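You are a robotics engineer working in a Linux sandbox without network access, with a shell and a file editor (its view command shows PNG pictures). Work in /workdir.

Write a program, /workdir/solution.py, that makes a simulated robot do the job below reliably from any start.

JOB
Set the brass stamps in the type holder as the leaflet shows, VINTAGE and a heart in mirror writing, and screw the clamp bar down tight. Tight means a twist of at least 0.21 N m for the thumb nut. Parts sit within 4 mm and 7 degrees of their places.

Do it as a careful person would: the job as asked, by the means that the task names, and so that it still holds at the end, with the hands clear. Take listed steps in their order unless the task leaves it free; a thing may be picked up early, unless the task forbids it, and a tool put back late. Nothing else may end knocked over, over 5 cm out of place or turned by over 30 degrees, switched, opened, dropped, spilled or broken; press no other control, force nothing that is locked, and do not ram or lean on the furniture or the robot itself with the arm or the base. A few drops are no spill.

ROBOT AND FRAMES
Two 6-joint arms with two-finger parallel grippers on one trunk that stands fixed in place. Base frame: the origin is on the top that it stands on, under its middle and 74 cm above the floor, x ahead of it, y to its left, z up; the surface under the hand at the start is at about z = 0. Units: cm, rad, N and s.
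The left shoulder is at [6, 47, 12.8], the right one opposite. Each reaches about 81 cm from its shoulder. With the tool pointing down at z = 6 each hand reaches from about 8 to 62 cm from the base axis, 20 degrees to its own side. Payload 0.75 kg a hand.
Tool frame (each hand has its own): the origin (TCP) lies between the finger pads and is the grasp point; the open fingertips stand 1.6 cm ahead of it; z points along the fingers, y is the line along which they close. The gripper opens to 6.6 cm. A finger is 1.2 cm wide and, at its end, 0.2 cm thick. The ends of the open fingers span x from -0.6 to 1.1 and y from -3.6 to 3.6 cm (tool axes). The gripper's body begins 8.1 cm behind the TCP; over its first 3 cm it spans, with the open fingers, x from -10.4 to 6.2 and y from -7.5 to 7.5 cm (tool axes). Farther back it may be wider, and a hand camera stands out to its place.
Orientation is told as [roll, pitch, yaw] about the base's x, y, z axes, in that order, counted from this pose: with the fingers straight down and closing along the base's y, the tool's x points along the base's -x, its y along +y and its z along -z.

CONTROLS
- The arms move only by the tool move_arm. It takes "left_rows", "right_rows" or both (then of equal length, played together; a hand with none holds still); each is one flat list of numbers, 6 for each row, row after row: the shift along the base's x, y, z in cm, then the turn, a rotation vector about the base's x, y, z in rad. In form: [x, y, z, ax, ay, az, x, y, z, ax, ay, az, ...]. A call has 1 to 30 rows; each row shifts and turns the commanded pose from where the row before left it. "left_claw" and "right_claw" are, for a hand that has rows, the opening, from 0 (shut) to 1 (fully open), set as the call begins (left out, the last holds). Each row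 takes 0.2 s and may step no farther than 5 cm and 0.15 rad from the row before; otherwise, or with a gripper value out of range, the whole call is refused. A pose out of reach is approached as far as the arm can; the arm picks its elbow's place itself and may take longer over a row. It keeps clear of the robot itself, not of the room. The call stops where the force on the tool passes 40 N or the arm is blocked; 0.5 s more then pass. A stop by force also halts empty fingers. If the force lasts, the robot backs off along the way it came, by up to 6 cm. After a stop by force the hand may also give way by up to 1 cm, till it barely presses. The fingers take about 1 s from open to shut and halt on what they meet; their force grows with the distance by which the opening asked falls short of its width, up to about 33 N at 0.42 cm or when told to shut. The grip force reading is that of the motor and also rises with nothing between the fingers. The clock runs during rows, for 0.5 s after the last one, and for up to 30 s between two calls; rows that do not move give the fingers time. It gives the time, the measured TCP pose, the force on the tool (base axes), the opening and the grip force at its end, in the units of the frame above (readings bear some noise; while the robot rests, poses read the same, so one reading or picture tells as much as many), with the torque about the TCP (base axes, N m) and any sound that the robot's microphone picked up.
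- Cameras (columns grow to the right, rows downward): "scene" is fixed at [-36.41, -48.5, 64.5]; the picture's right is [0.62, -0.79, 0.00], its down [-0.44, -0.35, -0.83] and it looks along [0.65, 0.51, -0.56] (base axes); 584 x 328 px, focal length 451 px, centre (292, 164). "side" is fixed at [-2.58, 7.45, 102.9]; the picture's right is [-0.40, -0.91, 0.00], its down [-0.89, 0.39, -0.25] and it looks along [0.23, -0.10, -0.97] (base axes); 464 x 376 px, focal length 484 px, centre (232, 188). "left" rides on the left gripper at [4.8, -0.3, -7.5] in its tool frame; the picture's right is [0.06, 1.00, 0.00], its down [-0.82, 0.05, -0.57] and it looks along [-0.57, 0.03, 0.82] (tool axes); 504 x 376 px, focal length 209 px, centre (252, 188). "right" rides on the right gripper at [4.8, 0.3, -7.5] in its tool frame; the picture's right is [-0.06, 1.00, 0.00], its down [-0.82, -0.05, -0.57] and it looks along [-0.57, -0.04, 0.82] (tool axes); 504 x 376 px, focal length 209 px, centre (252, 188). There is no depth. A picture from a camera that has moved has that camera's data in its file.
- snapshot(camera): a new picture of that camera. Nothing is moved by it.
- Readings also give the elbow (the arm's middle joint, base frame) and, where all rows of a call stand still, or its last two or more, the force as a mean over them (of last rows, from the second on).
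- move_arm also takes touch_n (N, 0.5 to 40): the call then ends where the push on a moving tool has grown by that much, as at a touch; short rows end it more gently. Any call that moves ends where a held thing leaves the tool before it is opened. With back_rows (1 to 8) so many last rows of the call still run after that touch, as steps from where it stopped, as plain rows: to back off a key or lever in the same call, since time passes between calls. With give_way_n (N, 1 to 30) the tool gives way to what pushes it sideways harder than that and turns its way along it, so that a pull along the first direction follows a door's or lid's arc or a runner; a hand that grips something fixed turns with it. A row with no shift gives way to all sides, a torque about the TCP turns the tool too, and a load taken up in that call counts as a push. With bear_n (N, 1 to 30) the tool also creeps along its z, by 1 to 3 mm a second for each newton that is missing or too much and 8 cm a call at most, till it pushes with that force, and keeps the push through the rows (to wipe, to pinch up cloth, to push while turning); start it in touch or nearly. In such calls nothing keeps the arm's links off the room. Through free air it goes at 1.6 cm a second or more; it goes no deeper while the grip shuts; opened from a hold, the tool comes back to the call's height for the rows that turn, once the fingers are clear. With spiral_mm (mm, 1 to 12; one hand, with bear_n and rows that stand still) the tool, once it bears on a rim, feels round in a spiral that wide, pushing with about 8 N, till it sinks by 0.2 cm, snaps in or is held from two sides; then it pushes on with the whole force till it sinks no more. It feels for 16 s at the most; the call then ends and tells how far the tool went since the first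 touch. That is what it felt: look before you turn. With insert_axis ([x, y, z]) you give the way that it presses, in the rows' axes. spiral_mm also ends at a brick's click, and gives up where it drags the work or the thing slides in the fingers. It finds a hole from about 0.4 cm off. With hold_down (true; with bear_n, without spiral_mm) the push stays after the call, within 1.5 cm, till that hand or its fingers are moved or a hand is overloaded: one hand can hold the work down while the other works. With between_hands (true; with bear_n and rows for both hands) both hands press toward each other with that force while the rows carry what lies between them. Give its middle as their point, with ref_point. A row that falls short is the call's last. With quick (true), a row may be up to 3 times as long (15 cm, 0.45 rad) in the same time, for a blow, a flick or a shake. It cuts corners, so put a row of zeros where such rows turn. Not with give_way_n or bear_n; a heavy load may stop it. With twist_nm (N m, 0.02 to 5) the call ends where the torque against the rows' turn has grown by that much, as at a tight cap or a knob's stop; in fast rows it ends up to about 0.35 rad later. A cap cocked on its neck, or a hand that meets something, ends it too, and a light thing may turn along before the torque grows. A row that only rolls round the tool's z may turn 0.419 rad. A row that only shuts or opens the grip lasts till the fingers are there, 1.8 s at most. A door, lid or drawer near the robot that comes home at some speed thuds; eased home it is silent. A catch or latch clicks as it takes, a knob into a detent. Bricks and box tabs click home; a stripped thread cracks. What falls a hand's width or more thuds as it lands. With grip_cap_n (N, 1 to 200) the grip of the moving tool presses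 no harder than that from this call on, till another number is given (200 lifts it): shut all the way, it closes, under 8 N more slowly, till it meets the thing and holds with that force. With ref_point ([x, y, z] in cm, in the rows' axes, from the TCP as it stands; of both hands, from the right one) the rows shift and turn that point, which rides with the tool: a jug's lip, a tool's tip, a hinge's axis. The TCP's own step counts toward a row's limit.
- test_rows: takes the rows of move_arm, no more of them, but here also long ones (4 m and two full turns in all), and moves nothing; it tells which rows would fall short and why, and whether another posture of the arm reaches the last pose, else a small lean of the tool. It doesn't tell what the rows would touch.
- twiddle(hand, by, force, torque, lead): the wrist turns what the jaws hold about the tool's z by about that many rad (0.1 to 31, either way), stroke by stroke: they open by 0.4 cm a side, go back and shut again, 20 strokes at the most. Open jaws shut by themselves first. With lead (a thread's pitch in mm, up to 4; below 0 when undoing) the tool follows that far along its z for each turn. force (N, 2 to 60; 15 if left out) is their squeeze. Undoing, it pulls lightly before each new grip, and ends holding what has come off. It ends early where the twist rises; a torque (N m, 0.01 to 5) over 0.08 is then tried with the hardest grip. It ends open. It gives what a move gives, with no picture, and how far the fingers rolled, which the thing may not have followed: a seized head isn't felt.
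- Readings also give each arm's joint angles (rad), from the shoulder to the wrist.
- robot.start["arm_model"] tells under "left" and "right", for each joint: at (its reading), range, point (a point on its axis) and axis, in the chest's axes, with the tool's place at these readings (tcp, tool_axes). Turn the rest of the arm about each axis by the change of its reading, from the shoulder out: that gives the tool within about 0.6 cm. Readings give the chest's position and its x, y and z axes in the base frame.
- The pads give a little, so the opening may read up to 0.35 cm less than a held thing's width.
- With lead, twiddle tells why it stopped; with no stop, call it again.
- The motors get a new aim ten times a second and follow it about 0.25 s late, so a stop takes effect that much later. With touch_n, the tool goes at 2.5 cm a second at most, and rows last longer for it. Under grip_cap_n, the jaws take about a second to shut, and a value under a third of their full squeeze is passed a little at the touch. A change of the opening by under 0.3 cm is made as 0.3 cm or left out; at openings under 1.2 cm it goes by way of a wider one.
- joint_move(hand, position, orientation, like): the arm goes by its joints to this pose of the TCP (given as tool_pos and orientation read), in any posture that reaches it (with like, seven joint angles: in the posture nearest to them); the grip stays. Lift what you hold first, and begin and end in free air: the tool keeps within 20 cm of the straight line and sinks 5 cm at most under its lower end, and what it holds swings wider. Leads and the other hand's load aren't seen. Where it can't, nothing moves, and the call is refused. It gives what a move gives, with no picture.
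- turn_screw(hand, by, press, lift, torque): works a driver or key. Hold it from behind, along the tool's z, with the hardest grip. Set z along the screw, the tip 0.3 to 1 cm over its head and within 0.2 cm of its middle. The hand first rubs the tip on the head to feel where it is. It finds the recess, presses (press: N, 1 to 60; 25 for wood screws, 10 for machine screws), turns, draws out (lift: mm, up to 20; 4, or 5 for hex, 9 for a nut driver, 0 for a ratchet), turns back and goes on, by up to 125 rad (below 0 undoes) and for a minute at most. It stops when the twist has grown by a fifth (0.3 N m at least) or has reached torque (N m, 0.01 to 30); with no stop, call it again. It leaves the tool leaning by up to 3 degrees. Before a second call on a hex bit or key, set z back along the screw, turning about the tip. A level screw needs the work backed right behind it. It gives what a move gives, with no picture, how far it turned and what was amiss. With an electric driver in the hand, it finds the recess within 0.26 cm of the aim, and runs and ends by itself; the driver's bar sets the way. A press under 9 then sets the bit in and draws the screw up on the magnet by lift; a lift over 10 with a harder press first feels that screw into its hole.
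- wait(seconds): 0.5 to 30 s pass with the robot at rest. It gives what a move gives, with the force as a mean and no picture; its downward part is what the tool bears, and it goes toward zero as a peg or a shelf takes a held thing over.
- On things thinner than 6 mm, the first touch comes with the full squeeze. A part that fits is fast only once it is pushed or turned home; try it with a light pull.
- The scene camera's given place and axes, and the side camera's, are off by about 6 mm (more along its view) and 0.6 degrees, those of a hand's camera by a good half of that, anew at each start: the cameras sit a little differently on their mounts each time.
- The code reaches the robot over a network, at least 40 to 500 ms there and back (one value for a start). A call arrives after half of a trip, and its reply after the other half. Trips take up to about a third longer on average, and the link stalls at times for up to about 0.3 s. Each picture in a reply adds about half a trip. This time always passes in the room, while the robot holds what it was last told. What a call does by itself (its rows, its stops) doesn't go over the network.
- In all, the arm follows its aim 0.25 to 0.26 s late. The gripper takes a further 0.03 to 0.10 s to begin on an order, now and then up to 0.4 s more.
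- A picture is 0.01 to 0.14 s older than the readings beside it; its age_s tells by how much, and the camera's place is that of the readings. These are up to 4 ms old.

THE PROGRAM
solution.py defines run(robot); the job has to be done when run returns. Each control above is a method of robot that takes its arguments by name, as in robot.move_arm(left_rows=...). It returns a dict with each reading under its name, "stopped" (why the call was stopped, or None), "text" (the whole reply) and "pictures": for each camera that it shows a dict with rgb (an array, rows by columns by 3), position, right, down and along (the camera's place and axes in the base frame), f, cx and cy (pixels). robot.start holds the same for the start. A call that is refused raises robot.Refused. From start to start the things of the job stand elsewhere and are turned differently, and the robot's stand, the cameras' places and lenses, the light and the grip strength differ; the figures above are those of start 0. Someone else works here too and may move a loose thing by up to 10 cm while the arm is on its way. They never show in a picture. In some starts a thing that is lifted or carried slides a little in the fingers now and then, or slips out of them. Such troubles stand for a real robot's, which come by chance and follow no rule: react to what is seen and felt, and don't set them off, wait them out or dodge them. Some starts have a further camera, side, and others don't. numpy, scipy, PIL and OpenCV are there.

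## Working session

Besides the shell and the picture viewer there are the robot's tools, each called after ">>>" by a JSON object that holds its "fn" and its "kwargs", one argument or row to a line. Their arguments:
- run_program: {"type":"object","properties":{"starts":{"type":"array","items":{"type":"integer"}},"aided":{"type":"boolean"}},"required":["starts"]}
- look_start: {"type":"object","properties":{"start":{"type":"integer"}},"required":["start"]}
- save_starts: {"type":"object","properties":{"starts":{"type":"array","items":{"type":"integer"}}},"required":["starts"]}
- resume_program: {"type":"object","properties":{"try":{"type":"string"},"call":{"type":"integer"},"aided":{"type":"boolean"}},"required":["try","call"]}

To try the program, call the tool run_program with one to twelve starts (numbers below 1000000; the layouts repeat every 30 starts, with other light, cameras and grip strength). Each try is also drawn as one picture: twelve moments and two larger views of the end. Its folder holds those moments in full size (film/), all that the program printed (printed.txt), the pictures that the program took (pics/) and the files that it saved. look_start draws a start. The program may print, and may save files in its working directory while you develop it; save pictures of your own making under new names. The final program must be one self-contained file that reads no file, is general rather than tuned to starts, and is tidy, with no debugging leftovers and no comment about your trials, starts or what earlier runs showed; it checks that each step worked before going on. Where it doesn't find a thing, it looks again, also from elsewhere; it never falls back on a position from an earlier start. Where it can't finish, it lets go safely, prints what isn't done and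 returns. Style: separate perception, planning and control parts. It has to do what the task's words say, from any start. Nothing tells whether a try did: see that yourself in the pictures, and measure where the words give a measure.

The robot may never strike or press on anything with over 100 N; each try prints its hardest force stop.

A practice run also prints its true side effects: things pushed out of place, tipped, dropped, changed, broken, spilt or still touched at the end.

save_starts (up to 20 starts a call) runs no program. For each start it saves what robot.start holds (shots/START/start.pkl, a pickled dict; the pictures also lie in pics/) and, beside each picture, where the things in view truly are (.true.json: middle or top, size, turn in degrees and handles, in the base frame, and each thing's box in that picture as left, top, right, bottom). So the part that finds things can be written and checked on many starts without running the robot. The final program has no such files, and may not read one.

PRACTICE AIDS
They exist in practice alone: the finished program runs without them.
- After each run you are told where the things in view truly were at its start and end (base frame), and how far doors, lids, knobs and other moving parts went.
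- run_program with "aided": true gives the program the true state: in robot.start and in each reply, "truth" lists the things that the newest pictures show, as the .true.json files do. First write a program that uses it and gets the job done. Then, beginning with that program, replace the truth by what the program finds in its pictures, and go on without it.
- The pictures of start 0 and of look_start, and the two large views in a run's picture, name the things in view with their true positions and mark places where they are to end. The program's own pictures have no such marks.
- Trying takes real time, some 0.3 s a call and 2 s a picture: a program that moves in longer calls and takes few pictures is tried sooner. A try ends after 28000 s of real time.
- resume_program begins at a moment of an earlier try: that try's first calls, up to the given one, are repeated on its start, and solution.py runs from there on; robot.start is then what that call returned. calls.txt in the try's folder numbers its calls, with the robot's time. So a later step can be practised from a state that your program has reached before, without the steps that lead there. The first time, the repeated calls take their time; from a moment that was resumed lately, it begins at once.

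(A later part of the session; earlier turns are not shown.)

```bash
cd /workdir && ls && wc -l src/*.py && cat build.sh && cat src/d_parts.py
```

```text
__pycache__
build.sh
core.py
dev.py
devlog.py
devtrace.py
edit.py
explib.py
kin.py
pics
py
replay.py
runs
shots
show.py
solution.py
src
start0
tmp
tools.py
vis0.py
   133 src/a_base.py
   111 src/b_control.py
   356 src/c_vision.py
   599 src/d_parts.py
   353 src/e_plan.py
    94 src/f_hand.py
   422 src/g_job.py
    21 src/x_ctl.py
    51 src/x_explore.py
   101 src/x_mech.py
    23 src/x_nut.py
    16 src/z_dev.py
  2280 total
cat src/a_base.py src/b_control.py src/c_vision.py src/d_parts.py src/e_plan.py src/f_hand.py src/g_job.py > core.py
[ "$1" = dev ] && cat core.py src/z_dev.py > solution.py
[ "$1" = final ] && cp core.py solution.py
true
# ----------------------------------------------------------------------------------------------
# Perception: the loose parts
# ----------------------------------------------------------------------------------------------

# A part's frame lies in its middle. A stamp's letter faces +z, its top toward +y; the bar's nose is at +x.
STAMP_WIDTHS = {'V': 2.0, 'I': 1.2, 'N': 1.8, 'T': 1.7, 'A': 2.2, 'G': 2.3, 'E': 1.6, 'heart': 2.5, 'L': 1.4, 'H': 2.6}
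HALF = {name: np.array([width / 2, 1.1, 1.15]) for name, width in STAMP_WIDTHS.items()}
HALF.update(bar=np.array([3.55, 1.1, 0.5]), nut=np.array([1.5, 1.5, 0.6]))
LETTER_LEVEL, RELIEF, CHAMFER, BAR_HOLE = 1.05, 0.2, 0.15, -1.5
BRASS, BLUE, PALE = np.array([[0.25, 0, -0.475], [-0.325, 0, 0.25], [0, 1, -0.7]])
GLYPH_CELL, LETTER_CELL = 0.02, 0.08
# Half the width of each mirrored letter, and the middle lines of its strokes.
STROKES = {
    'V': (0.88, [[(-0.8, 1), (0, -0.68), (0.8, 1)]]),
    'I': (0.51, [[(-1, 0.68), (1, 0.68)], [(-1, -0.68), (1, -0.68)], [(0, -1), (0, 1)]]),
    'N': (0.84, [[(-0.67, 1), (-0.67, -1)], [(0.67, 1), (0.67, -1)], [(-0.75, -0.75), (0.75, 0.75)]]),
    'T': (0.76, [[(-1, 0.68), (1, 0.68)], [(0, -1), (0, 0.68)]]),
    'A': (1.0, [[(-0.88, -1), (0, 0.68), (0.88, -1)], [(-0.5, -0.31), (0.5, -0.31)]]),
    'G': (1.07, [[(0.91 * math.cos(t), 0.68 * math.sin(t)) for t in np.linspace(2.35, -3.04, 24)],
                 [(-1, -0.07), (-0.12, -0.07)]]),
    'E': (0.69, [[(-1, 0.68), (1, 0.68)], [(-1, -0.68), (1, -0.68)], [(0.53, -1), (0.53, 1)], [(-0.4, 0), (0.5, 0)]]),
    'L': (0.62, [[(-1, -0.68), (1, -0.68)], [(0.45, -1), (0.45, 1)]]),
    'H': (1.25, [[(-1.08, 1), (-1.08, -1)], [(1.08, 1), (1.08, -1)], [(-1, 0), (1, 0)]])}


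def centred_steps(half, cell):
    return np.arange(-round(half / cell), round(half / cell) + 1) * cell


def draw_glyph(name):
    """The raised shape on a stamp's face as an image, indexed by x and y."""
    places = grid_of(centred_steps(1.6, GLYPH_CELL), centred_steps(1.6, GLYPH_CELL), 0.0)
    image = np.zeros(places.shape[:2], np.uint8)

    def pixels(points):
        return ((np.array(points)[:, ::-1] + 1.6) / GLYPH_CELL).round().astype(np.int32)

    if name == 'heart':
        t = np.linspace(0, 2 * math.pi, 80)
        heights = 0.15 + 0.78 * np.cos(t) - 0.3 * np.cos(2 * t) - 0.12 * np.cos(3 * t) - 0.06 * np.cos(4 * t)
        return cv2.fillPoly(image, [pixels(np.c_[0.97 * np.sin(t) ** 3, heights])], 1)
    half_width, strokes = STROKES[name]
    cv2.polylines(image, [pixels(stroke) for stroke in strokes], False, 1, 15)
    return image * (np.abs(places[..., :2]) < (half_width, 0.84)).all(2)


def glyph_lines(glyph, sharp):
    """The outline of a raised shape: half way up its wall, or only the sharp upper rim where the wall is hidden."""
    lines = []
    for contour in cv2.findContours(glyph, cv2.RETR_LIST, cv2.CHAIN_APPROX_NONE)[0]:
        corners = cv2.approxPolyDP(contour, 1.2, True)[:, 0, ::-1] * GLYPH_CELL - 1.6
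        corners = np.c_[corners, np.full(len(corners), LETTER_LEVEL + sharp * RELIEF / 2)]
        for start, end in zip(corners, np.roll(corners, 1, axis=0)):
            if np.linalg.norm(end - start) > 0.12:
                inward = unit(np.cross(end - start, Z))
                lines.append(line(start, end, inward, PALE, 0.15, Z, sharp * (-inward - 0.1 * Z)))
    return lines


def solid_lines(sections, channel):
    """The outline of a convex solid, given by level sections (anticlockwise corners, height) from the bottom up."""
    corners = np.array([np.c_[section, np.full(len(section), height)] for section, height in sections])
    following = np.roll(corners, -1, axis=1)
    walls = unit(np.cross((following - corners)[:-1], np.diff(corners, axis=0)))
    faces = np.concatenate([0 * walls[:1] - Z, walls, 0 * walls[:1] + Z])
    edges = [(corners, following, faces[:-1], faces[1:]), (corners[:-1], corners[1:], walls, np.roll(walls, 1, axis=1))]
    return [line(start, end, -one - other, channel, 0.25, *order) for arrays in edges
            for start, end, one, other in zip(*[array.reshape(-1, 3) for array in arrays])
            for order in ((one, other), (other, one))]


def ring(radius, count=24):
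    angles = np.arange(count) * 2 * math.pi / count
    return radius * np.c_[np.cos(angles), np.sin(angles)]


def hole_lines(centre, radius, channel):
    rim = np.c_[ring(radius, 16), np.zeros(16)]
    return [line(centre + start, centre + end, start + end, channel, 1)
            for start, end in zip(rim, np.roll(rim, 1, axis=0))]


def rectangle(half):
    return half[:2] * np.array([(1, 1), (-1, 1), (-1, -1), (1, -1)])


SOFT_GLYPHS = {name: cv2.GaussianBlur(draw_glyph(name).astype(np.float32), (0, 0), 4) for name in STAMP_WIDTHS}


def letter_template(name, sight=Z):
    """Places on a stamp's face, and how much of the raised shape and its walls is seen at each from a direction."""
    places = grid_of(*[centred_steps(half - 0.02, LETTER_CELL) for half in HALF[name][:2]], LETTER_LEVEL)
    sweep = np.linspace(-0.4, 0.4, 3)[:, None, None, None] * RELIEF * sight[:2] / max(sight[2], 0.25)
    index = ((places[..., :2] + sweep + 1.6) / GLYPH_CELL).round().astype(int).clip(0, len(SOFT_GLYPHS[name]) - 1)
    return places, SOFT_GLYPHS[name][index[..., 0], index[..., 1]].max(0)


TEMPLATES = {name: letter_template(name)[1] for name in STAMP_WIDTHS}


def outline_lines(name):
    if name == 'bar':
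        return (solid_lines([(rectangle(HALF[name]), z) for z in (-0.5, 0.5)], BLUE)
                + hole_lines(np.array([BAR_HOLE, 0, 0.5]), 0.47, BLUE))
    if name == 'nut':
        return solid_lines([(ring(1.485), z) for z in (-0.6, 0.6)], BRASS) + hole_lines(0.6 * Z, 0.43, LIGHT)
    body, foot = rectangle(HALF[name]), rectangle(HALF[name] - CHAMFER)
    return solid_lines([(foot, -1.15), (body, CHAMFER - 1.15), (body, 1.15 - RELIEF)], BRASS)


def face_lines(name):
    """What a stamp's face shows from close by: the letter's rim, and the border between the dark face and the sides."""
    corners = np.c_[rectangle(HALF[name]), np.full(4, 1.15 - RELIEF)]
    following = np.roll(corners, -1, axis=0)
    border = [line(start, end, side - Z, LIGHT, 0.12, side, -Z)
              for start, end, side in zip(corners, following, unit(np.cross(following - corners, Z)))]
    return glyph_lines(draw_glyph(name), True) + border


LETTER_EDGES = {name: Edges(glyph_lines(draw_glyph(name), False)) for name in STAMP_WIDTHS}
OUTLINES = {name: Edges(outline_lines(name)) for name in HALF}
HELD_EDGES = {name: Edges(outline_lines(name) + (face_lines(name) if name in STAMP_WIDTHS else [])) for name in HALF}


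def views_of(views, point, most=6):
    """The nearest pictures that show the point."""
    around = point + 0.6 * np.array([[X, -X, Y, -Y]])
    showing = [view for view in views if (point - view.camera[:3, 3]) @ view.camera[:3, 2] > 3
               and view.at(view.project(around))[1].sum() >= 3]
    return sorted(showing, key=lambda view: np.linalg.norm(point - view.camera[:3, 3]))[:most]


def fit_edges(edges, start, views, reaches, spread):
    """Move a thing from the pose `start` until its edges lie on those in the pictures.

    Edges are sought within each of the reaches (cm) in turn; spread tells how far each coordinate of the
    pose may be off. Returns the pose and the share of its edges that the pictures bear out.
    """
    prior, twist, frame = np.diag(np.asarray(spread, float) ** -2), np.zeros(6), start
    for reach in reaches:
        matrix, vector, close, expected = prior.copy(), -prior @ twist, 0.0, 0
        for view in views:
            radius = max(2.0, reach * view.focal / np.linalg.norm(frame[:3, 3] - view.camera[:3, 3]))
            points, slope, offset, count = match_edges(view, edges, frame, radius)
            rows = twist_rows(points, slope, frame[:3, 3])
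            weighted = rows.T * edge_weights(offset, radius)
            matrix, vector = matrix + weighted @ rows, vector + weighted @ offset
            close, expected = close + np.exp(-offset ** 2 / 2).sum(), expected + count
        twist = twist + np.linalg.solve(matrix, vector)
        frame = twisted(start, twist, start[:3, 3])
    return frame, close / max(expected, 12)


def sight_of(view, frame):
    """The direction from a stamp's face to the camera, in the stamp's axes."""
    return unit(apply(inverse(frame), view.camera[:3, 3]) - LETTER_LEVEL * Z)


def letter_match(name, frame, view):
    """For a stamp in about this pose: its letter's correlation with a picture, its contrast, and the share in sight."""
    frame = fit_edges(LETTER_EDGES[name], frame, [view], (0.2, 0.1, 0.1), (0.1, 0.1, 0.1, 0.001, 0.001, 0.02))[0]
    places, template = letter_template(name, sight_of(view, frame))
    colours, free = view.at(view.project(apply(frame, places)))
    raised, sunk = colours[free & (template > 0.8), 1], colours[free & (template < 0.3), 1]
    if free.mean() <= 0.5 or not (len(raised) and len(sunk)):
        return 0.0, 0.0, 0.001
    light, dark = np.median(raised), np.percentile(sunk, 40)
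    correlation = np.corrcoef(colours[free] @ PALE, template[free])[0, 1]
    return correlation, max(light - dark, 0) / (light + dark + 1), free.mean()


ON_FLAT = (1.0, 1.0, 0.01, 0.001, 0.001, 0.3)
ANY_POSE = (1.0, 1.0, 0.6, 0.3, 0.3, 0.3)


def fit_letter(name, start, views):
    """Refine a stamp's pose by its letter. Also returns how well the nearest pictures match that letter."""
    if not views:
        return start, 0.0
    frame = fit_edges(LETTER_EDGES[name], start, views, (0.3, 0.3, 0.2, 0.1, 0.1), ON_FLAT)[0]
    correlations, _, shares = np.transpose([letter_match(name, frame, view) for view in views[:4]])
    distances = [np.linalg.norm(view.camera[:3, 3] - frame[:3, 3]) for view in views[:4]]
    return frame, np.average(correlations, weights=(shares / distances) ** 6)


def spot_letters(views, centre, radius, level):
    """The best place of each letter among stamps that stand on the level: a list of (score, name, pose)."""
    steps = centred_steps(radius, LETTER_CELL)
    light = blend(views, grid_of(centre[0] + steps, centre[1] + steps, level + 1.15 + LETTER_LEVEL)) @ PALE
    light = np.nan_to_num(light, nan=20).astype(np.float32)
    middle, best = (len(steps) - 1) / 2, {name: (-1.0, name, None) for name in STAMP_WIDTHS}
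    for degrees in range(0, 360, 10):
        turned = cv2.warpAffine(light, cv2.getRotationMatrix2D((middle, middle), -degrees, 1), light.shape,
                                borderMode=cv2.BORDER_REFLECT)
        for name, template in TEMPLATES.items():
            scores = cv2.matchTemplate(turned, template, cv2.TM_CCOEFF_NORMED)
            if scores.max() > best[name][0]:
                cell = np.unravel_index(scores.argmax(), scores.shape) + (np.array(template.shape) - 1) / 2
                frame = flat_pose(*centre[:2], level + 1.15, math.radians(degrees))
                best[name] = (scores.max(), name, frame @ pose((*(cell - middle) * LETTER_CELL, 0)))
    return list(best.values())


def tilt_of(frame):
    return math.acos(min(1.0, max(-1.0, frame[2, 2])))


def height_of(name, frame):
    """Height of a part's middle above its lowest point."""
    up = np.abs(frame[2, :3])
    return 1.5 * math.hypot(*up[:2]) + 0.6 * up[2] if name == 'nut' else up @ HALF[name]


def righting(direction):
    """The least turn, as a rotation vector, that makes a direction point up."""
    normal = np.cross(direction, Z)
    return unit(normal) * math.atan2(np.linalg.norm(normal), direction[2])


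def upper_axis(frame):
    """That one of a frame's six axis directions which points up the most, in the frame itself."""
    index = np.abs(frame[2, :3]).argmax()
    return np.eye(3)[index] * np.sign(frame[2, index])


def touching(name, frame, level):
    """The pose raised or lowered until the part's lowest point is on a level."""
    return shifted(frame, (level + height_of(name, frame) - frame[2, 3]) * Z)


def resting(name, frame, level):
    """The pose laid flat on a level."""
    return touching(name, pose(frame[:3, 3], rot(righting(frame[:3, :3] @ upper_axis(frame))) @ frame[:3, :3]), level)


def fit_outline(name, starts, views, levels):
    """The best fit of a part's outline from several rough poses, laid flat on a level unless it clearly leans."""
    edges, loose = OUTLINES[name], ON_FLAT if name in STAMP_WIDTHS else ANY_POSE
    rough = sorted((fit_edges(edges, start, views[:4], (0.8, 0.8, 0.5, 0.3, 0.2, 0.1), loose) for start in starts),
                   key=lambda fit: -fit[1])
    free = max((fit_edges(edges, frame, views, (0.4, 0.3, 0.2, 0.1, 0.1), ANY_POSE) for frame, _ in rough[:3]),
               key=lambda fit: fit[1])
    flat = max((fit_edges(edges, resting(name, frame, level), views, (0.3, 0.2, 0.1, 0.1), ON_FLAT)
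                for level in levels for frame in (rough[0][0], free[0])), key=lambda fit: fit[1])
    return free if free[1] > flat[1] + 0.08 else flat


def corners_of(name, margin=0.0):
    return np.array(list(itertools.product((1, -1), repeat=3))) * (HALF[name] + margin)


def rim_pieces():
    """The corners of short pieces of the board's wooden rim."""
    inner, outer = rectangle(MAT_HALF), rectangle(BOARD_HALF)
    return [np.array([(*(corners[k - 1] + (corners[k] - corners[k - 1]) * part / 10), z) for corners in (inner, outer)
                      for part in (piece, piece + 1) for z in (-MAT_LEVEL, 0.1)])
            for k in range(4) for piece in range(10)]


def tinted(view, board, parts):
    """A copy of the view that tells how much each pixel has the colour of brass and of the bar.

    Glare, and the colour of wood on the board's rim, leave that open. Known parts have neither colour.
    """
    view, blueness = copy.copy(view), (view.rgb[..., 2] + 4) / (view.rgb[..., 0] + 4)
    off_rim = np.ones_like(view.free)
    for corners in rim_pieces():
        view.blank(off_rim, apply(board, corners), 1)
    brass = np.minimum((0.8 - blueness) / 0.15, np.maximum(np.where(off_rim, 1, 0.35), (0.63 - blueness) / 0.1))
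    tints = np.dstack([np.maximum(brass, 0.3 * view.glare), (blueness - 1.2) / 0.2])
    view.rgb = np.clip(tints, 0, 1).astype(np.float32)
    for name, frame in parts.items():
        view.blank(view.rgb, apply(frame, corners_of(name, 0.1)), 1)
    return view
< truncated lines 315-361 >
...EIGHT, LEAFLET_LEAN = 21.0, 29.5, 0.45
LEAFLET_EDGES = Edges(
    [line((0, y, 1), (0, y, LEAFLET_HEIGHT), Y, 0 * X, 1, -X) for y in (-LEAFLET_HALF_WIDTH, LEAFLET_HALF_WIDTH)]
    + [line((0, -LEAFLET_HALF_WIDTH, LEAFLET_HEIGHT), (0, LEAFLET_HALF_WIDTH, LEAFLET_HEIGHT), Z, 0 * X, 1, -X)])


def find_leaflet(board, views):
    """The leaflet stands behind the board. Returns its pose and how well the pictures bear it out."""
    ahead = [view for view in views if view.camera[0, 2] > 0.3]
    leaning = pose(rotation=rot(LEAFLET_LEAN * Y))
    starts = [board @ flat_pose(along, BOARD_HALF[1] + back, -MAT_LEVEL, math.pi / 2) @ leaning
              for back in (2, 6) for along in range(-12, 13, 3)]
    return max((fit_edges(LEAFLET_EDGES, start, ahead, (2, 2, 1.5, 1, 0.5, 0.3, 0.1), (2, 2, 0.01, 0.001, 0.001, 0.05))
                for start in starts), key=lambda fit: fit[1])


def inside(frame, points, low, high):
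    """Which points lie over the rectangle from low to high in the frame."""
    local = apply(inverse(frame), points)[..., :2]
    return np.all((local > low[:2]) & (local < high[:2]), axis=-1)


class Load:
    """A part between the fingers: its pose in the tool frame, followed in the hand camera's pictures."""
    SLIDING = (0.5, 0.02, 0.5, 0.02, 0.15, 0.02)

    def __init__(self, name, frame, grasp):
        # The closing fingers centre the part and turn it square to their pads.
        turn = rot(np.cross(frame[:3, :3] @ grasp.tool[:3, 1], Y))
        self.name, self.grasp, self.frame = name, grasp, pose(frame[:3, 3] * (1, 0, 1), turn @ frame[:3, :3])
        self.in_sight, self.touched_early = True, False

    def corners(self, margin=0.0):
        return apply(self.frame, corners_of(self.name, margin))

    def follow(self, view):
        """Take over how the part sits in a picture: wholly where it has slid, else by half. False if it is not seen."""
        def fit(start):
            return fit_edges(edges, start, [view], (0.3, 0.3, 0.2, 0.1, 0.1), self.SLIDING)

        edges = (HELD_EDGES if sight_of(view, self.frame)[2] > 0.45 else OUTLINES)[self.name]
        seen, support = fit(self.frame)
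        if support < 0.72:
            starts = [twisted(self.frame, np.array([x, 0, z, 0, pitch, 0]), FINGERTIP)
                      for x in (-0.4, 0, 0.4) for z in (0, 0.4) for pitch in (-0.2, 0, 0.2)]
            seen, support = max([(seen, support + 0.08)] + [fit(start) for start in starts], key=lambda entry: entry[1])
        slide = difference(self.frame, seen) * (1, 0, 1, 0, 1, 0)
        # A part slides out of the fingers; it comes farther into them only by tipping.
        if support > 0.5 and slide[2] > -0.3 - abs(slide[4]):
            slid = np.linalg.norm(slide[:3]) > 0.2 or abs(slide[4]) > 0.06
            self.frame = twisted(self.frame, slide if slid else slide / 2, self.frame[:3, 3])
        return support > 0.3


FLOOR = 1.38


class Scene:
    """What the pictures have shown of the work: poses in the base frame."""

    def __init__(self):
        self.registration = Registration()
        self.gains, self.leaflet = {}, None
        self.parts = {}
        self.guessed = set()  # stamps that were told by their shape alone
        self.last_seen = {}  # where parts have gone missing
        self.unknown = []  # places where something lies that has no name yet

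    @property
    def sought(self):
        return [name for name in HALF if name not in self.parts]

    @property
    def board(self):
        return self.registration.frame('board')

    @property
    def holder(self):
        return self.registration.frame('holder')

    def take_in(self, name, frame, guessed=False):
        """Note where a part is. Whatever had its name before needs another look."""
        if name in self.parts:
            self.unknown.append(self.parts[name][:3, 3])
        self.parts[name] = frame
        self.guessed = self.guessed | {name} if guessed else self.guessed - {name}

    def is_open(self, name):
        return name not in self.parts or name in self.guessed

    def forget(self, name):
        self.last_seen[name] = self.parts.pop(name)[:3, 3]

    def ground(self, points):
        """Height of the table, the board or the holder's plate under the points."""
        on_board = inside(self.board, points, -BOARD_HALF, BOARD_HALF)
        return np.where(inside(self.holder, points, *HOLDER_BOXES[0]), MAT_LEVEL + FLOOR, MAT_LEVEL * on_board)

    def levels_near(self, point, radius=2.5):
        return np.unique(self.ground(point + np.c_[ring(radius, 8), np.zeros(8)]))

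    def bears(self, name, frame):
        """Whether the ground is right under a part that is level, and nowhere higher."""
        bottom = frame[2, 3] - height_of(name, frame)
        return (np.abs(self.levels_near(frame[:3, 3], 0.3) - bottom).min() < 0.2
                and self.ground(apply(frame, corners_of(name, -0.3))).max() < bottom + 0.2)

    def carry_along(self, holder_before):
        """What lies on the holder has moved with it."""
        for name, frame in self.parts.items():
            if inside(holder_before, frame[:3, 3], *HOLDER_BOXES[0]):
                self.parts[name] = self.holder @ inverse(holder_before) @ frame

    def balance_colours(self, views, board):
        """Scale the colours of each camera so that the mat is the same grey in all its pictures."""
        mat = apply(board, grid_of(*[centred_steps(half - 2, 0.5) for half in MAT_HALF], 0.0).reshape(1, -1, 3))
        for hand in SIDE:
            own = [view for view in views if view.hand == hand]
            self.gains[hand] = (70 / np.nanmedian(blend(own, mat)[0], axis=0)).astype(np.float32)
            for view in own:
                view.rgb *= self.gains[hand]

    def register(self, views):
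        """Find the board, the holder and the leaflet in pictures from all over the table."""
        def support(rough):
            self.registration.restarted(views, *rough)
            return support_of('board', views) * support_of('holder', views)

        boards, before = [find_board(*top_view(views, MAT_LEVEL + 0.5), band) for band in (4, 2, 14)], self.holder
        if not self.gains:
            self.balance_colours(views, flat_pose(*boards[0][:2], MAT_LEVEL, boards[0][2]))
        holders = [find_holder(*top_view(views, MAT_LEVEL + PLATE_TOP), channel) for channel in (2, 1)]
        holders += [] if self.leaflet is None else [(*before[:2, 3], yaw_of(before))]
        registration = self.registration.restarted(views, *max(itertools.product(boards, holders), key=support))
        leaflet, leaflet_support = find_leaflet(registration.frame('board'), views)
        if min(leaflet_support, support_of('board', views), support_of('holder', views)) < 0.35:
            return False
        self.registration, self.leaflet = registration, leaflet
        self.carry_along(before)
        return True

    def masked(self, view, level):
        """A copy of the view in which the known parts with their middles above a level are masked."""
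        view = copy.copy(view)
        view.free = view.free.copy()
        for name, frame in self.parts.items():
            if frame[2, 3] > level:
                view.blank(view.free, apply(frame, corners_of(name)), 1)
        return view

    def track(self, view):
        """Refine the poses of the arm and the holder with one picture. False if the holder is not in its place."""
        registration, before, bare = self.registration, self.holder, self.masked(view, 0.0)
        saved = registration.x.copy(), registration.covariance.copy()
        # Right over the holder, a picture counts for much more than what was known before.
        over = inside(before, view.tool[:3, 3], *HOLDER_BOXES[0])
        registration.loosen(view.hand, 0.25 if over else 0.08)
        registration.absorb([bare], (10, 10, 7, 5, 3, 2, 2) if over else (8, 5, 3, 2, 2))
        if bare.support['holder'][1] > 25 and support_of('holder', [bare]) < 0.35:
            registration.x, registration.covariance = saved
            return False
        view.tool, view.camera, view.holder = bare.tool, bare.camera, bare.holder
        self.carry_along(before)
        return True

    def confirm(self, name, views, strict=False):
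        """Check that a part is about where it was, and refine its pose.

        Unless strict, a part in the hand's shadow passes with a poorer match if it has not moved.
        """
        before = self.parts[name]
        views = views_of(views, before[:3, 3])
        if name in STAMP_WIDTHS and is_upright(before):
            frame, score = fit_letter(name, before, views)
            good, poor = 0.84, 0.6
            if score < good:
                fits = [fit_letter(name, before @ pose((*shift, 0)), views) for shift in ring(0.3, 8)]
                better = [fit for fit in fits if fit[1] > score + 0.05]
                frame, score = max(better, key=lambda fit: fit[1], default=(frame, score))
            if score > good:
                self.guessed = self.guessed - {name}
        else:
            views = [self.masked(view, before[2, 3] + 0.3) for view in views]
            frame, score = fit_edges(OUTLINES[name], before, views, (0.6, 0.4, 0.3, 0.2, 0.1, 0.1), ON_FLAT)
            good, poor = 0.4, 0.2
        found = score > (good if strict or np.linalg.norm((frame - before)[:3, 3]) > 0.3 else poor)
        if found:
            self.parts[name] = frame
        return found

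    def blobs(self, views, near=None):
        """Patches in the colours of the parts that no known part accounts for: a list of (blue, places)."""
        places = grid_of(np.arange(3, 57, 0.25), np.arange(-50, 50, 0.25), 0.0)
        places[..., 2] = self.ground(places) + 0.7
        free = ~inside(self.holder, places, (-17.5, -1.9), (PLATE_ENDS[0] - 1, 1.9))
        free &= ~inside(self.leaflet, places, (-1, -LEAFLET_HALF_WIDTH), (99, LEAFLET_HALF_WIDTH))
        if near is not None:
            free &= np.linalg.norm(places - near, axis=2) < 7
        votes, found = np.nan_to_num(blend((tinted(view, self.board, self.parts) for view in views), places, 2)), []
        for blue in (0, 1):
            mask = cv2.morphologyEx(np.uint8((votes[..., blue] > 0.52) & free), cv2.MORPH_OPEN, np.ones((4, 4)))
            count, labels = cv2.connectedComponents(mask)
            found += [(blue, places[labels == k]) for k in range(1, count) if np.sum(labels == k) > 20]
        return found

    def find_letters(self, places, views, least):
        """Take in the upright stamps in a patch whose letters match at least so well."""
        centre, candidates = places.mean(0), []
        radius = np.linalg.norm(places - centre, axis=1).max() + 1.2
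        nearest = views_of(views, centre) or views
        for level in self.levels_near(centre):
            spotted = sorted(spot_letters(nearest, centre, radius, level), key=lambda entry: -entry[0])
            candidates += [(name, *fit_letter(name, frame, views_of(views, frame[:3, 3])))
                           for score, name, frame in spotted[:4] if score > 0.65]
        taken = False
        for name, frame, score in sorted(candidates, key=lambda entry: -entry[2]):
            apart = all(np.linalg.norm((frame - other)[:2, 3]) > HALF[known].min() + 0.7 * HALF[name].min()
                        for known, other in self.parts.items())
            if score > (least if self.is_open(name) else 0.95) and apart and self.bears(name, frame):
                self.take_in(name, frame)
                taken = True
        return taken

    def fit_patch(self, name, places, views):
        """The pose of a part that fits a patch best, and a score for it."""
        centre = places.mean(0)
        views, levels = views_of(views, centre, 8), self.levels_near(centre)
        if not views:
            return None, 0.0
        if name == 'bar':
            along = np.linalg.svd(places[:, :2] - centre[:2], full_matrices=False)[2][0]
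            turns = [rot(math.atan2(along[1], along[0]) * Z) @ rot(roll * X) for roll in (0, -0.5, 0.5, math.pi / 2)]
        elif name == 'nut':
            turns = [np.eye(3)] + [rot(yaw * Z) @ rot(tilt * X) for tilt in (0.5, 1.5)
                                   for yaw in np.arange(6) * math.pi / 3]
        else:
            turns = [rot(yaw * Z) @ rot(axis * math.pi / 2) for axis in (0 * X, X, Y, 2 * X)
                     for yaw in np.arange(6) * math.pi / 6]
        starts = [touching(name, pose(centre, turn), level) for turn in turns for level in levels]
        if name == 'bar':
            starts = [start @ pose(shift * X) for start in starts for shift in (-1, 0, 1)]
        frame, score = fit_outline(name, starts, views, levels)
        if name == 'bar':
            return turn_to_hole(frame, views), score
        if name == 'nut':
            return frame if frame[2, 2] > 0 else frame @ pose(rotation=rot(math.pi * X)), score
        return turn_to_letter(name, frame, views)

    def identify(self, views, near=None, close=False):
        """Find the parts that are not yet known. From afar, only what is beyond doubt is taken in.

        What is left over is kept in `unknown`, to be looked at more closely or kept clear of.
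        """
        if close:
            self.find_letters(near + np.c_[ring(2.0), np.zeros(24)], views, 0.9)
        while any([self.find_letters(places, views, 0.86 if close else 0.94)
                   for blue, places in self.blobs(views, near) if not blue]):
            pass
        fits = [(name, *self.fit_patch(name, places, views)) for blue, places in self.blobs(views, near)
                for name in HALF if self.is_open(name) and (name == 'bar') == blue and (close or name == 'nut')]
        for name, frame, score in sorted(fits, key=lambda entry: -entry[2]):
            clear = score > 0.35 if close else score > 0.7 and tilt_of(frame) < 0.02
            if clear and all(np.linalg.norm((frame - other)[:3, 3]) > 1.0 for other in self.parts.values()):
                guessed = name in STAMP_WIDTHS and letter_evidence(name, frame, views_of(views, frame[:3, 3])) < 0.9
                if name not in self.parts or (name in self.guessed and not guessed):
                    self.take_in(name, frame, guessed)
        spots = [places.mean(0) for _, places in sorted(self.blobs(views, near), key=lambda blob: -len(blob[1]))]
        if near is not None:
            covered = [near] + spots + [frame[:3, 3] for frame in self.parts.values()]
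            spots += [spot for spot in self.unknown if np.linalg.norm((covered - spot)[:, :2], axis=1).min() > 2]
        self.unknown = spots if self.sought else []

    def recheck(self, views, near=None):
        """Forget the parts, of all or of those near a point, that the pictures no longer show in their places."""
        for name, frame in list(self.parts.items()):
            if (near is None or np.linalg.norm(frame[:3, 3] - near) < 4) and not self.confirm(name, views, strict=True):
                self.forget(name)
```

```bash
cd /workdir && cat tmp/h17.py; ls /tmp/nut_*.pkl | head -30
```

```text
import sys,pickle,copy,glob,itertools; sys.path.insert(0,'/workdir')
import numpy as np, cv2
np.set_printoptions(precision=2,suppress=True,linewidth=200,sign=' ',floatmode='fixed')
import core; sys.modules['old']=core
from core import *
D=[(f[9:-4],)+e for f in sorted(glob.glob('/tmp/nut_*.pkl')) for e in pickle.load(open(f,'rb')) if e[4]]
print(len(D))
def model(ch,hole,r,R=1.485,rim=0):
    secs=[(ring(R),z) for z in (-0.6,0.6)] if not ch else [(ring(R-ch),-.6),(ring(R),ch-.6),(ring(R),.6-ch),(ring(R-ch),.6)]
    L=solid_lines(secs,BRASS)
    if hole is not None: L+=hole_lines(0.6*Z,r,hole)
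    return Edges(L)
def ev(E,verbose=False):
    HELD_EDGES['nut']=E; R=[]; cur=None
    for s,i,L,v,tool,T in D:
        if cur is None or not np.allclose(cur.first,L.first): cur=copy.deepcopy(L); cur.frame=L.first.copy()
        ok=cur.follow(v); sup=fit_edges(E,cur.frame,[v],(0.1,0.1),Load.SLIDING)[1]
        # true pitch in hand: the candidate nearest to the first frame which gives the true tilt
        ps=np.radians(np.arange(-20,20,.25)); err=[abs(np.degrees(tilt_of(tool@pose(rotation=rot(p*Y))@L.first))-T['tilt'])+0.15*abs(np.degrees(p)) for p in ps]
        p=np.degrees(ps[np.argmin(err)]); d=difference(L.first,cur.frame)
        R.append((np.degrees(d[4])-p,d[0],d[2],sup,ok))
        if verbose and abs(R[-1][0])>2.5: print(s,i,'true',p,np.array(R[-1]))
    R=np.array(R); return 'pitch err med %5.2f mad %.2f p90 %.1f max %4.1f | x %5.2f z %5.2f sup %.2f min %.2f'%(np.median(R[:,0]),np.median(abs(R[:,0]-np.median(R[:,0]))),np.percentile(abs(R[:,0]),90),abs(R[:,0]).max(),*np.median(R[:,1:4],axis=0),R[:,3].min())
if __name__=='__main__':
  for ch,(hn,hole),r in itertools.product((0,0.1,0.15),(('light',LIGHT),('any',0*X),('none',None)),(0.43,)):
    print(ch,hn,r,ev(model(ch,hole,r)),flush=True)
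/tmp/nut_040_start419.pkl
/tmp/nut_040_start433.pkl
/tmp/nut_040_start439.pkl
/tmp/nut_040_start440.pkl
/tmp/nut_040_start441.pkl
/tmp/nut_040_start442.pkl
/tmp/nut_040_start444.pkl
/tmp/nut_040_start445.pkl
/tmp/nut_040_start446.pkl
/tmp/nut_040_start447.pkl
/tmp/nut_040_start448.pkl
/tmp/nut_040_start449.pkl
/tmp/nut_041_start450.pkl
/tmp/nut_041_start451.pkl
/tmp/nut_041_start452.pkl
/tmp/nut_041_start453.pkl
/tmp/nut_041_start454.pkl
/tmp/nut_041_start455.pkl
/tmp/nut_041_start456.pkl
/tmp/nut_041_start457.pkl
/tmp/nut_041_start458.pkl
/tmp/nut_041_start459.pkl
/tmp/nut_041_start460.pkl
/tmp/nut_041_start461.pkl
```

```bash
cd /workdir && cat src/g_job.py
```

```text
# ----------------------------------------------------------------------------------------------
# The job
# ----------------------------------------------------------------------------------------------

# Tool poses (x, y toward the hand's own side, z, pitch, yaw) from which a hand sees its half of the table.
SURVEY = [(16, 32, 18, 0, 0), (26, 34, 18, 0, 0), (28, 32, 18, -0.35, 0), (30, 32, 18, -0.65, 0),
          (30, 10, 18, -0.65, 0), (28, 12, 18, -0.35, 0), (25, 8, 18, 0, 0), (16, 11, 18, 0, 0),
          (24, 6, 15, 0, -1.5), (26, 20, 15, -0.3, -1.5), (24, 24, 15, 0, 1.5), (26, 8, 15, -0.2, 1.5)]
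SURVEY_SHIFTS = [(0, 0, 0), (-1, 4, -2), (0, -4, -1)]
MOST_SETBACKS, MOST_MOVES, MOST_INSPECTIONS = 20, 70, 14
# Twists in N m. Each time the fingers have slipped on the nut, less margin over TIGHT is asked for.
SNUG, TIGHT = 0.1, 0.21
TWIST_AIMS = TIGHT + np.array([0.08, 0.06, 0.04, 0.03, 0.02, 0.02])


class Job:
    def __init__(self, robot):
        self.scene = Scene()
        self.hands = {side: Hand(robot, side, self.scene) for side in SIDE}
        self.hand, self.surveys, self.close_looks, self.moves = None, 0, 0, 0
        self.spot = None
        self.turned, self.tight = 0.0, False

    # Looking

    def use(self, side):
        """One hand works at a time, and the other waits at its side of the table."""
        if self.hand not in (None, self.hands[side]):
            self.hand.go_home()
        self.hand = self.hands[side]
        return self.hand

    def calibrate(self):
        for hand in self.hands.values():
            hand.move(hand.home)
        for side, hand in self.hands.items():
            hand.move(tool_pose((32, 46 * SIDE[side], 10), 0, 0.35))
            views = []
            for opening in (FULL_OPENING, 3.6, 1.5):
                hand.grip(opening)
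                views.append(hand.picture())
            self.scene.registration.mounts[side] = find_mount(side, views)
            hand.move(hand.home, opening=FULL_OPENING)

    def survey(self):
        """Look over the whole table, each time from somewhat other poses."""
        shift, views = SURVEY_SHIFTS[self.surveys % len(SURVEY_SHIFTS)], []
        self.surveys += 1
        for side in SIDE:
            hand = self.use(side)
            for x, y, z, pitch, yaw in SURVEY:
                tool = tool_pose(np.add((x, y, z), shift) * (1, SIDE[side], 1), 0, pitch, yaw * SIDE[side])
                hand.travel(tool, FULL_OPENING)
                views.append(hand.look())
        if not self.scene.register(views):
            raise Trouble('the board, the holder or the leaflet was not found')
        self.scene.recheck(views)
        self.scene.identify(views)

    def close_views(self, point, count):
        """Pictures of a point from several sides, each time from somewhat other ones."""
        self.close_looks += 1
        side, poses = look_poses(point, obstacles(self.scene), count, self.hand.side, self.close_looks % (math.pi / 2))
        hand, views = self.use(side), []
        for tool in poses:
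            hand.travel(tool, FULL_OPENING)
            views.append(hand.look())
            self.scene.track(views[-1])
        if views:
            hand.lift()
        return views

    def inspect(self, point):
        """Look at a place from several sides, and find out what lies there."""
        views = self.close_views(point, 4)
        if views:
            self.scene.recheck(views, point)
            self.scene.identify(views, point, close=True)

    def missing(self):
        return [name for name in ORDER if name not in self.scene.parts]

    def inspect_doubtful(self):
        """Look closely at all that has no name yet, and where the missing parts were last."""
        inspected = []
        while len(inspected) < MOST_INSPECTIONS:
            lost = [spot for name, spot in self.scene.last_seen.items() if name in self.missing()]
            spots = [spot for spot in self.scene.unknown + lost
                     if all(np.linalg.norm((spot - other)[:2]) > 1.5 for other in inspected)]
            if not spots:
                break
            inspected.append(spots[0])
            self.inspect(spots[0])

    def take_stock(self):
        """Find all the parts: first where the work was last, then all over the table."""
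        spot, self.spot = self.spot, None
        if spot is not None:
            self.inspect(spot)
        if spot is None or self.missing():
            self.survey()
            self.inspect_doubtful()

    def look_in_hand(self, hand):
        """Take a picture with a load. Returns whether it shows the holder in its place."""
        in_place = self.scene.track(hand.look())
        if not hand.load.in_sight or abs(hand.arm.width - hand.load.grasp.width) > 0.6:
            raise Trouble(f'{hand.load.name} has slipped in the fingers')
        return in_place

    def check(self, hand, name, frame, strict=False):
        """See that a part just let go has come to rest at this pose; if not, find out where it is."""
        self.scene.parts[name] = frame
        view = hand.look()
        self.scene.track(view)
        if not (is_upright(frame) and self.scene.confirm(name, [view], strict)):
            self.scene.forget(name)
            self.inspect(frame[:3, 3])
        if name not in self.scene.parts:
            self.spot = None
            raise Trouble(f'{name} is not where it was put')

    # Moving parts

    def pick(self, hand, name, move):
        scene = self.scene
        scene.parts[name], self.spot = move.frame, move.frame[:3, 3]
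        hand.travel(hovering(move.frame @ move.grasp.tool), move.opening)
        for tolerance in (0.3, 0.12):
            view = hand.look()
            scene.track(view)
            if not scene.confirm(name, [view]):
                scene.forget(name)
                raise Trouble(f'{name} is not where it was')
            tool = scene.parts[name] @ move.grasp.tool
            hand.settle(backed_off(tool, 2.6), tolerance)
        frame = scene.parts.pop(name)
        hand.move(tool, pace=1.5, free=False)
        if difference(hand.tool, tool)[:3] @ tool[:3, 2] > 0.5:
            raise Trouble(f'the fingers met something on the way to {name}')
        hand.settle(tool, 0.1)
        hand.grip(0)
        if abs(hand.arm.width - move.grasp.width + 0.1) > 0.25:
            raise Trouble(f'{name} was not gripped as planned')
        hand.load = Load(name, inverse(hand.tool) @ frame, move.grasp)
        hand.lift()

    def put_down(self, hand, target):
        name, level = hand.load.name, target[2, 3] - height_of(hand.load.name, target)

        def tool(height):
            return shifted(target, height * Z) @ inverse(hand.load.frame)

        hand.travel(hovering(tool(0)))
        self.spot = target[:3, 3]
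        self.look_in_hand(hand)
        hand.move(tool(1.2))
        self.look_in_hand(hand)
        hand.move(tool(0), free=False)
        # A part that touches down early at a second place too just sits lower in the fingers than it seemed to.
        if (hand.tool - tool(0))[2, 3] > 0.45 and not hand.load.touched_early:
            hand.load.touched_early = True
            self.scene.unknown.append(target[:3, 3])
            raise Trouble(f'something lies where {name} was to be put down')
        hand.release(1.2)
        self.check(hand, name, resting(name, target, level), strict=True)

    def unload(self, hand):
        """Put down what a hand still holds after a setback."""
        if hand.load:
            name, grasp = hand.load.name, Grasp(inverse(hand.load.frame), hand.load.grasp.width)
            target = Planner(self.scene, name).place_for(hand.side, hand.tool @ hand.load.frame, grasp)
            if target is None:
                raise Trouble(f'there is no room to put {name} down')
            self.put_down(hand, target)
            self.spot = None

    def seat_tool(self, hand, seat, offset):
        """The tool pose that holds the load at an offset from a seat in the holder."""
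        return self.scene.holder @ shifted(seat, offset) @ inverse(hand.load.frame)

    def offset_from(self, hand, seat):
        return (inverse(self.scene.holder) @ hand.tool @ hand.load.frame - seat)[:3, 3]

    def look_at_seat(self, hand, seat):
        if not self.look_in_hand(hand):
            raise Trouble('the holder is not where it was')
        tool = self.seat_tool(hand, seat, 1.3 * Z)
        if tool[2, 2] > -math.cos(0.3) or not reachable(hand.side, tool, slack=0.15):
            raise Trouble(f'{hand.load.name} has tipped in the fingers')

    def come_over(self, hand, seat):
        hand.travel(hovering(self.seat_tool(hand, seat, 0 * Z)))
        self.spot = (self.scene.holder @ seat)[:3, 3]
        self.look_at_seat(hand, seat)

    def line_up(self, hand, seat, offset):
        """Hold the load exactly at an offset from its seat, looking closely until a look changes little."""
        for _ in range(3):
            aim = self.seat_tool(hand, seat, offset)
            hand.settle(aim, 0.2)
            self.look_at_seat(hand, seat)
            change = difference(aim, self.seat_tool(hand, seat, offset))
            if np.linalg.norm(change[:3]) < 0.2 and np.linalg.norm(change[3:]) < 0.06:
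                break
        hand.settle(self.seat_tool(hand, seat, offset), 0.06)
        if np.any(np.abs(self.offset_from(hand, seat) - offset) > (0.4, 0.4, 0.6)):
            raise Trouble(f'{hand.load.name} does not line up with its seat')

    def lower(self, hand, seat, offset, tolerance):
        """Lower the load to an offset from its seat. False if it comes to stand on something higher."""
        hand.move(self.seat_tool(hand, seat, offset), free=False)
        return self.offset_from(hand, seat)[2] < offset[2] + tolerance

    def set_stamp(self, hand):
        """Lower a stamp between the rails a little behind its seat, and slide it up to the stamp before."""
        name, behind = hand.load.name, -0.45
        seat = SEATS[name]
        self.come_over(hand, seat)
        hand.move(self.seat_tool(hand, seat, (behind, 0, 2.8)))
        for across in (0, 0, 0.14, -0.14):
            self.line_up(hand, seat, (behind, across, 1.3))
            if self.lower(hand, seat, (behind, across, 0.05), 0.4):
                break
        else:
            raise Trouble(f'{name} does not go down between the rails')
        for push in (0.22, 0.4):
            hand.move(self.seat_tool(hand, seat, (push, across, 0.05)), free=False)
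            if self.offset_from(hand, seat)[0] < push - 0.12:
                break
        hand.release(1.3)
        self.check(hand, name, self.scene.holder @ seat)

    def set_bar(self, hand):
        """Bring the bar's nose up to the heart just above the stud, then lower its hole over the stud."""
        seat = SEATS['bar']
        self.come_over(hand, seat)
        above = STUD_TOP - FLOOR + 0.22
        hand.move(self.seat_tool(hand, seat, (-0.35, 0, 3.0)))
        hand.settle(self.seat_tool(hand, seat, (-0.35, 0, above)), 0.15)
        for along, across in ((-0.04, 0), (-0.04, 0), (-0.16, 0), (0.1, 0), (-0.04, 0.13), (-0.04, -0.13)):
            self.line_up(hand, seat, (along, across, above))
            if all(self.lower(hand, seat, (along, across, height), 0.26) for height in (1.0, 0.0)):
                break
        else:
            raise Trouble('the bar does not go down over the stud')
        hand.release(1.3)
        self.check(hand, 'bar', self.scene.holder @ seat)

    # The nut

    def nut_is_on(self):
        """Whether the nut is on its thread, so that pulling at it would lift the holder."""
        miss = (inverse(self.scene.holder) @ self.scene.parts['nut'] - SEATS['nut'])[:2, 3]
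        return self.tight or (self.turned > 0 and np.linalg.norm(miss) < 0.8)

    def nut_height(self):
        """Height of the nut's middle in the holder, as far as it has been turned."""
        return max(STUD_TOP + 0.6 - self.turned * THREAD_PITCH / (2 * math.pi), SEATS['nut'][2, 3])

    def stroke(self, hand, grasp_tool, roll, push=0.0):
        """Roll the wrist about the stud. Shut fingers turn the nut and follow it down, aiming lower by push."""
        start, path = hand.q[5], []
        rolls = np.linspace(start, roll, 2 + int(abs(roll - start) / 0.13))
        for before, after in zip(rolls, rolls[1:]):
            self.turned += (after - before) * hand.shut
            height = self.nut_height() - push
            path.append(joint_angles(hand.side, nut_tool(hand.side, self.scene.holder, grasp_tool, height, after)))
        hand.follow(path, free=False)

    def set_nut(self, hand):
        """Set the nut level on the stud, after looks from two sides, and give it its first turn."""
        scene, self.turned = self.scene, 0.0
        low, high = screwing_range(hand.side, self.seat_tool(hand, SEATS['nut'], 0 * Z), obstacles(scene))
        tools = [nut_tool(hand.side, scene.holder, inverse(hand.load.frame), self.nut_height(), roll)
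                 for roll in (min(low + 1.5, high), low)]
        crosswise, seat = [inverse(scene.holder) @ tool @ hand.load.frame for tool in tools]
        self.come_over(hand, crosswise)
        hand.move(self.seat_tool(hand, crosswise, 1.4 * Z))
        self.look_at_seat(hand, crosswise)
        hand.move(self.seat_tool(hand, seat, 1.4 * Z))
        self.line_up(hand, seat, 0.4 * Z)
        hand.move(self.seat_tool(hand, seat, -0.2 * Z), free=False)
        # From here on the nut belongs to the holder: lifting it could lift that too.
        grasp_tool, hand.load, scene.parts['nut'] = inverse(hand.load.frame), None, scene.holder @ seat
        for roll in np.linspace(low, high - 0.1, 4)[1:]:
            self.stroke(hand, grasp_tool, roll, push=0.2)
            scene.track(hand.look())
        hand.release(1.1)
        self.check(hand, 'nut', scene.holder @ pose((STUD, 0, self.nut_height())))

    def screw_gently(self, hand, high, idle):
        """Turn the nut in small steps till the twist is high enough, the fingers slip or the stroke ends.

        Returns the highest mean twist of three steps. idle collects the torques read while the nut runs free.
        """
        start, twists, highest = hand.q[5], [0.0, 0.0], 0.0
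        while hand.q[5] < high and highest < TWIST_AIMS[0]:
            torque = hand.arm.roll(0.035 if max(twists) > SNUG else 0.12)
            twists.append(torque - np.median(idle))
            highest = max(highest, np.mean(twists[-3:]))
            if max(twists) > SNUG:
                # That is far enough for slipping pads to pass a whole ridge of the knurl.
                high = min(high, hand.q[5] + 0.45)
            else:
                idle.append(torque)
        self.turned += hand.q[5] - start
        # Fingertips that have sunk to the bar may have felt that rather than the nut.
        above_bar = apply(inverse(self.scene.holder) @ hand.tool, FINGERTIP)[2] - FLOOR - 2 * HALF['bar'][2]
        return highest if above_bar > 0.05 else 0.0

    def tighten(self):
        """Screw the nut down stroke by stroke, feeling for the twist as it nears the bar."""
        scene, grasp = self.scene, SPINNING_GRASP
        seated, boxes = scene.holder @ SEATS['nut'] @ grasp.tool, obstacles(scene, 'nut')
        ranges = {side: screwing_range(side, seated, boxes) for side in SIDE}
        merits = {side: np.ptp(ranges[side]) - strain(side, seated) + 0.5 * (side == self.hand.side) for side in SIDE}
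        hand = self.use(max(merits, key=merits.get))
        (low, high), idle, self.spot = ranges[hand.side], [], seated[:3, 3]
        if high - low < 1:
            raise Trouble('there is no room to turn the nut')
        hand.travel(hovering(nut_tool(hand.side, scene.holder, grasp.tool, self.nut_height(), low)), 4.0)
        if not scene.track(hand.look()):
            self.spot = None
            raise Trouble('the holder is not where it was')
        tool = nut_tool(hand.side, scene.holder, grasp.tool, self.nut_height(), low)
        hand.settle(backed_off(tool, 1.6), 0.1)
        hand.settle(tool, 0.07)
        idle += [hand.arm.roll(0.05) for _ in range(3)]
        limit, aims, twist = self.turned + 45, list(TWIST_AIMS), 0.0
        while not self.tight:
            hand.grip(0)
            if abs(hand.arm.width - 2.85) > 0.3 or self.turned > limit or not aims:
                raise Trouble('the nut does not screw down')
            if self.turned < 23:
                self.stroke(hand, grasp.tool, min(high - 0.1, hand.q[5] + 24 - self.turned), push=0.06)
            if self.turned >= 23:
                twist = max(twist, self.screw_gently(hand, high - 0.15, idle))
                if twist > SNUG:
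                    self.tight = twist >= aims.pop(0)
                    grasp, high = FIRM_GRASP, low + 1
            if not self.tight:
                hand.grip(4.0)
                self.stroke(hand, grasp.tool, low)
                hand.settle(nut_tool(hand.side, scene.holder, grasp.tool, self.nut_height(), low), 0.07)
        hand.release(1.1)
        scene.parts['nut'] = scene.holder @ SEATS['nut']

    # The whole

    def review(self, names):
        """Look along the holder and make sure that these parts are seated."""
        views = [view for x in (11, 4, -4) for view in self.close_views(apply(self.scene.holder, (x, 0, 3)), 2)]
        self.spot = None
        # Each picture is taken relative to the holder as it shows there, which cancels the arm's errors.
        for view in views:
            view.camera = self.scene.holder @ inverse(view.holder) @ view.camera
        for name in [name for name in names if not self.scene.confirm(name, views, strict=True)]:
            if name in self.scene.parts:
                self.inspect(self.scene.parts[name][:3, 3])
        if not all(is_seated(self.scene, name) for name in names):
            raise Trouble('not seated: ' + ', '.join(name for name in names if not is_seated(self.scene, name)))

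    def move_part(self, name, aside):
        move = Planner(self.scene, name).next_move(aside) or Planner(self.scene, name, least_room=-0.2).next_move(aside)
        if move is None:
            self.spot = self.scene.parts[name][:3, 3]
            self.scene.forget(name)
            raise Trouble(f'no way was found to grip {name}')
        hand = self.use(move.hand)
        self.pick(hand, name, move)
        if move.target is not None:
            self.put_down(hand, move.target)
        else:
            {'bar': self.set_bar, 'nut': self.set_nut}.get(name, self.set_stamp)(hand)

    def assemble(self):
        while self.moves < MOST_MOVES:
            if self.missing():
                raise Trouble('not found: ' + ', '.join(self.missing()))
            name, aside = next_part(self.scene)
            if name is None or self.nut_is_on():
                if not self.tight:
                    self.tighten()
                return self.review(ORDER)
            if name == 'bar' and not aside:
                self.review(LINE)
            self.moves += 1
            self.move_part(name, aside)

    def work(self):
        for _ in range(MOST_SETBACKS):
            try:
                if self.hand:
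                    self.hand.withdraw()
                    self.unload(self.hand)
                else:
                    self.calibrate()
                self.take_stock()
                return self.assemble()
            except Trouble as trouble:
                print('Setback:', trouble)

    def finish(self):
        """Put down what is held, take the hands away and tell how things stand."""
        for hand in self.hands.values():
            for step in (Hand.withdraw, self.unload, Hand.withdraw, self.unload, Hand.go_home):
                try:
                    step(hand)
                except Trouble as trouble:
                    print('Setback:', trouble)
        undone = [name + ' is not in its place' for name in ORDER if not is_seated(self.scene, name)]
        undone += [] if self.tight else ['the nut is not tight']
        print('Not done: ' + '; '.join(undone) if undone else 'Done: the line is set and the clamp is tight.')


def run(robot):
    job = Job(robot)
    try:
        job.work()
    finally:
        job.finish()
```

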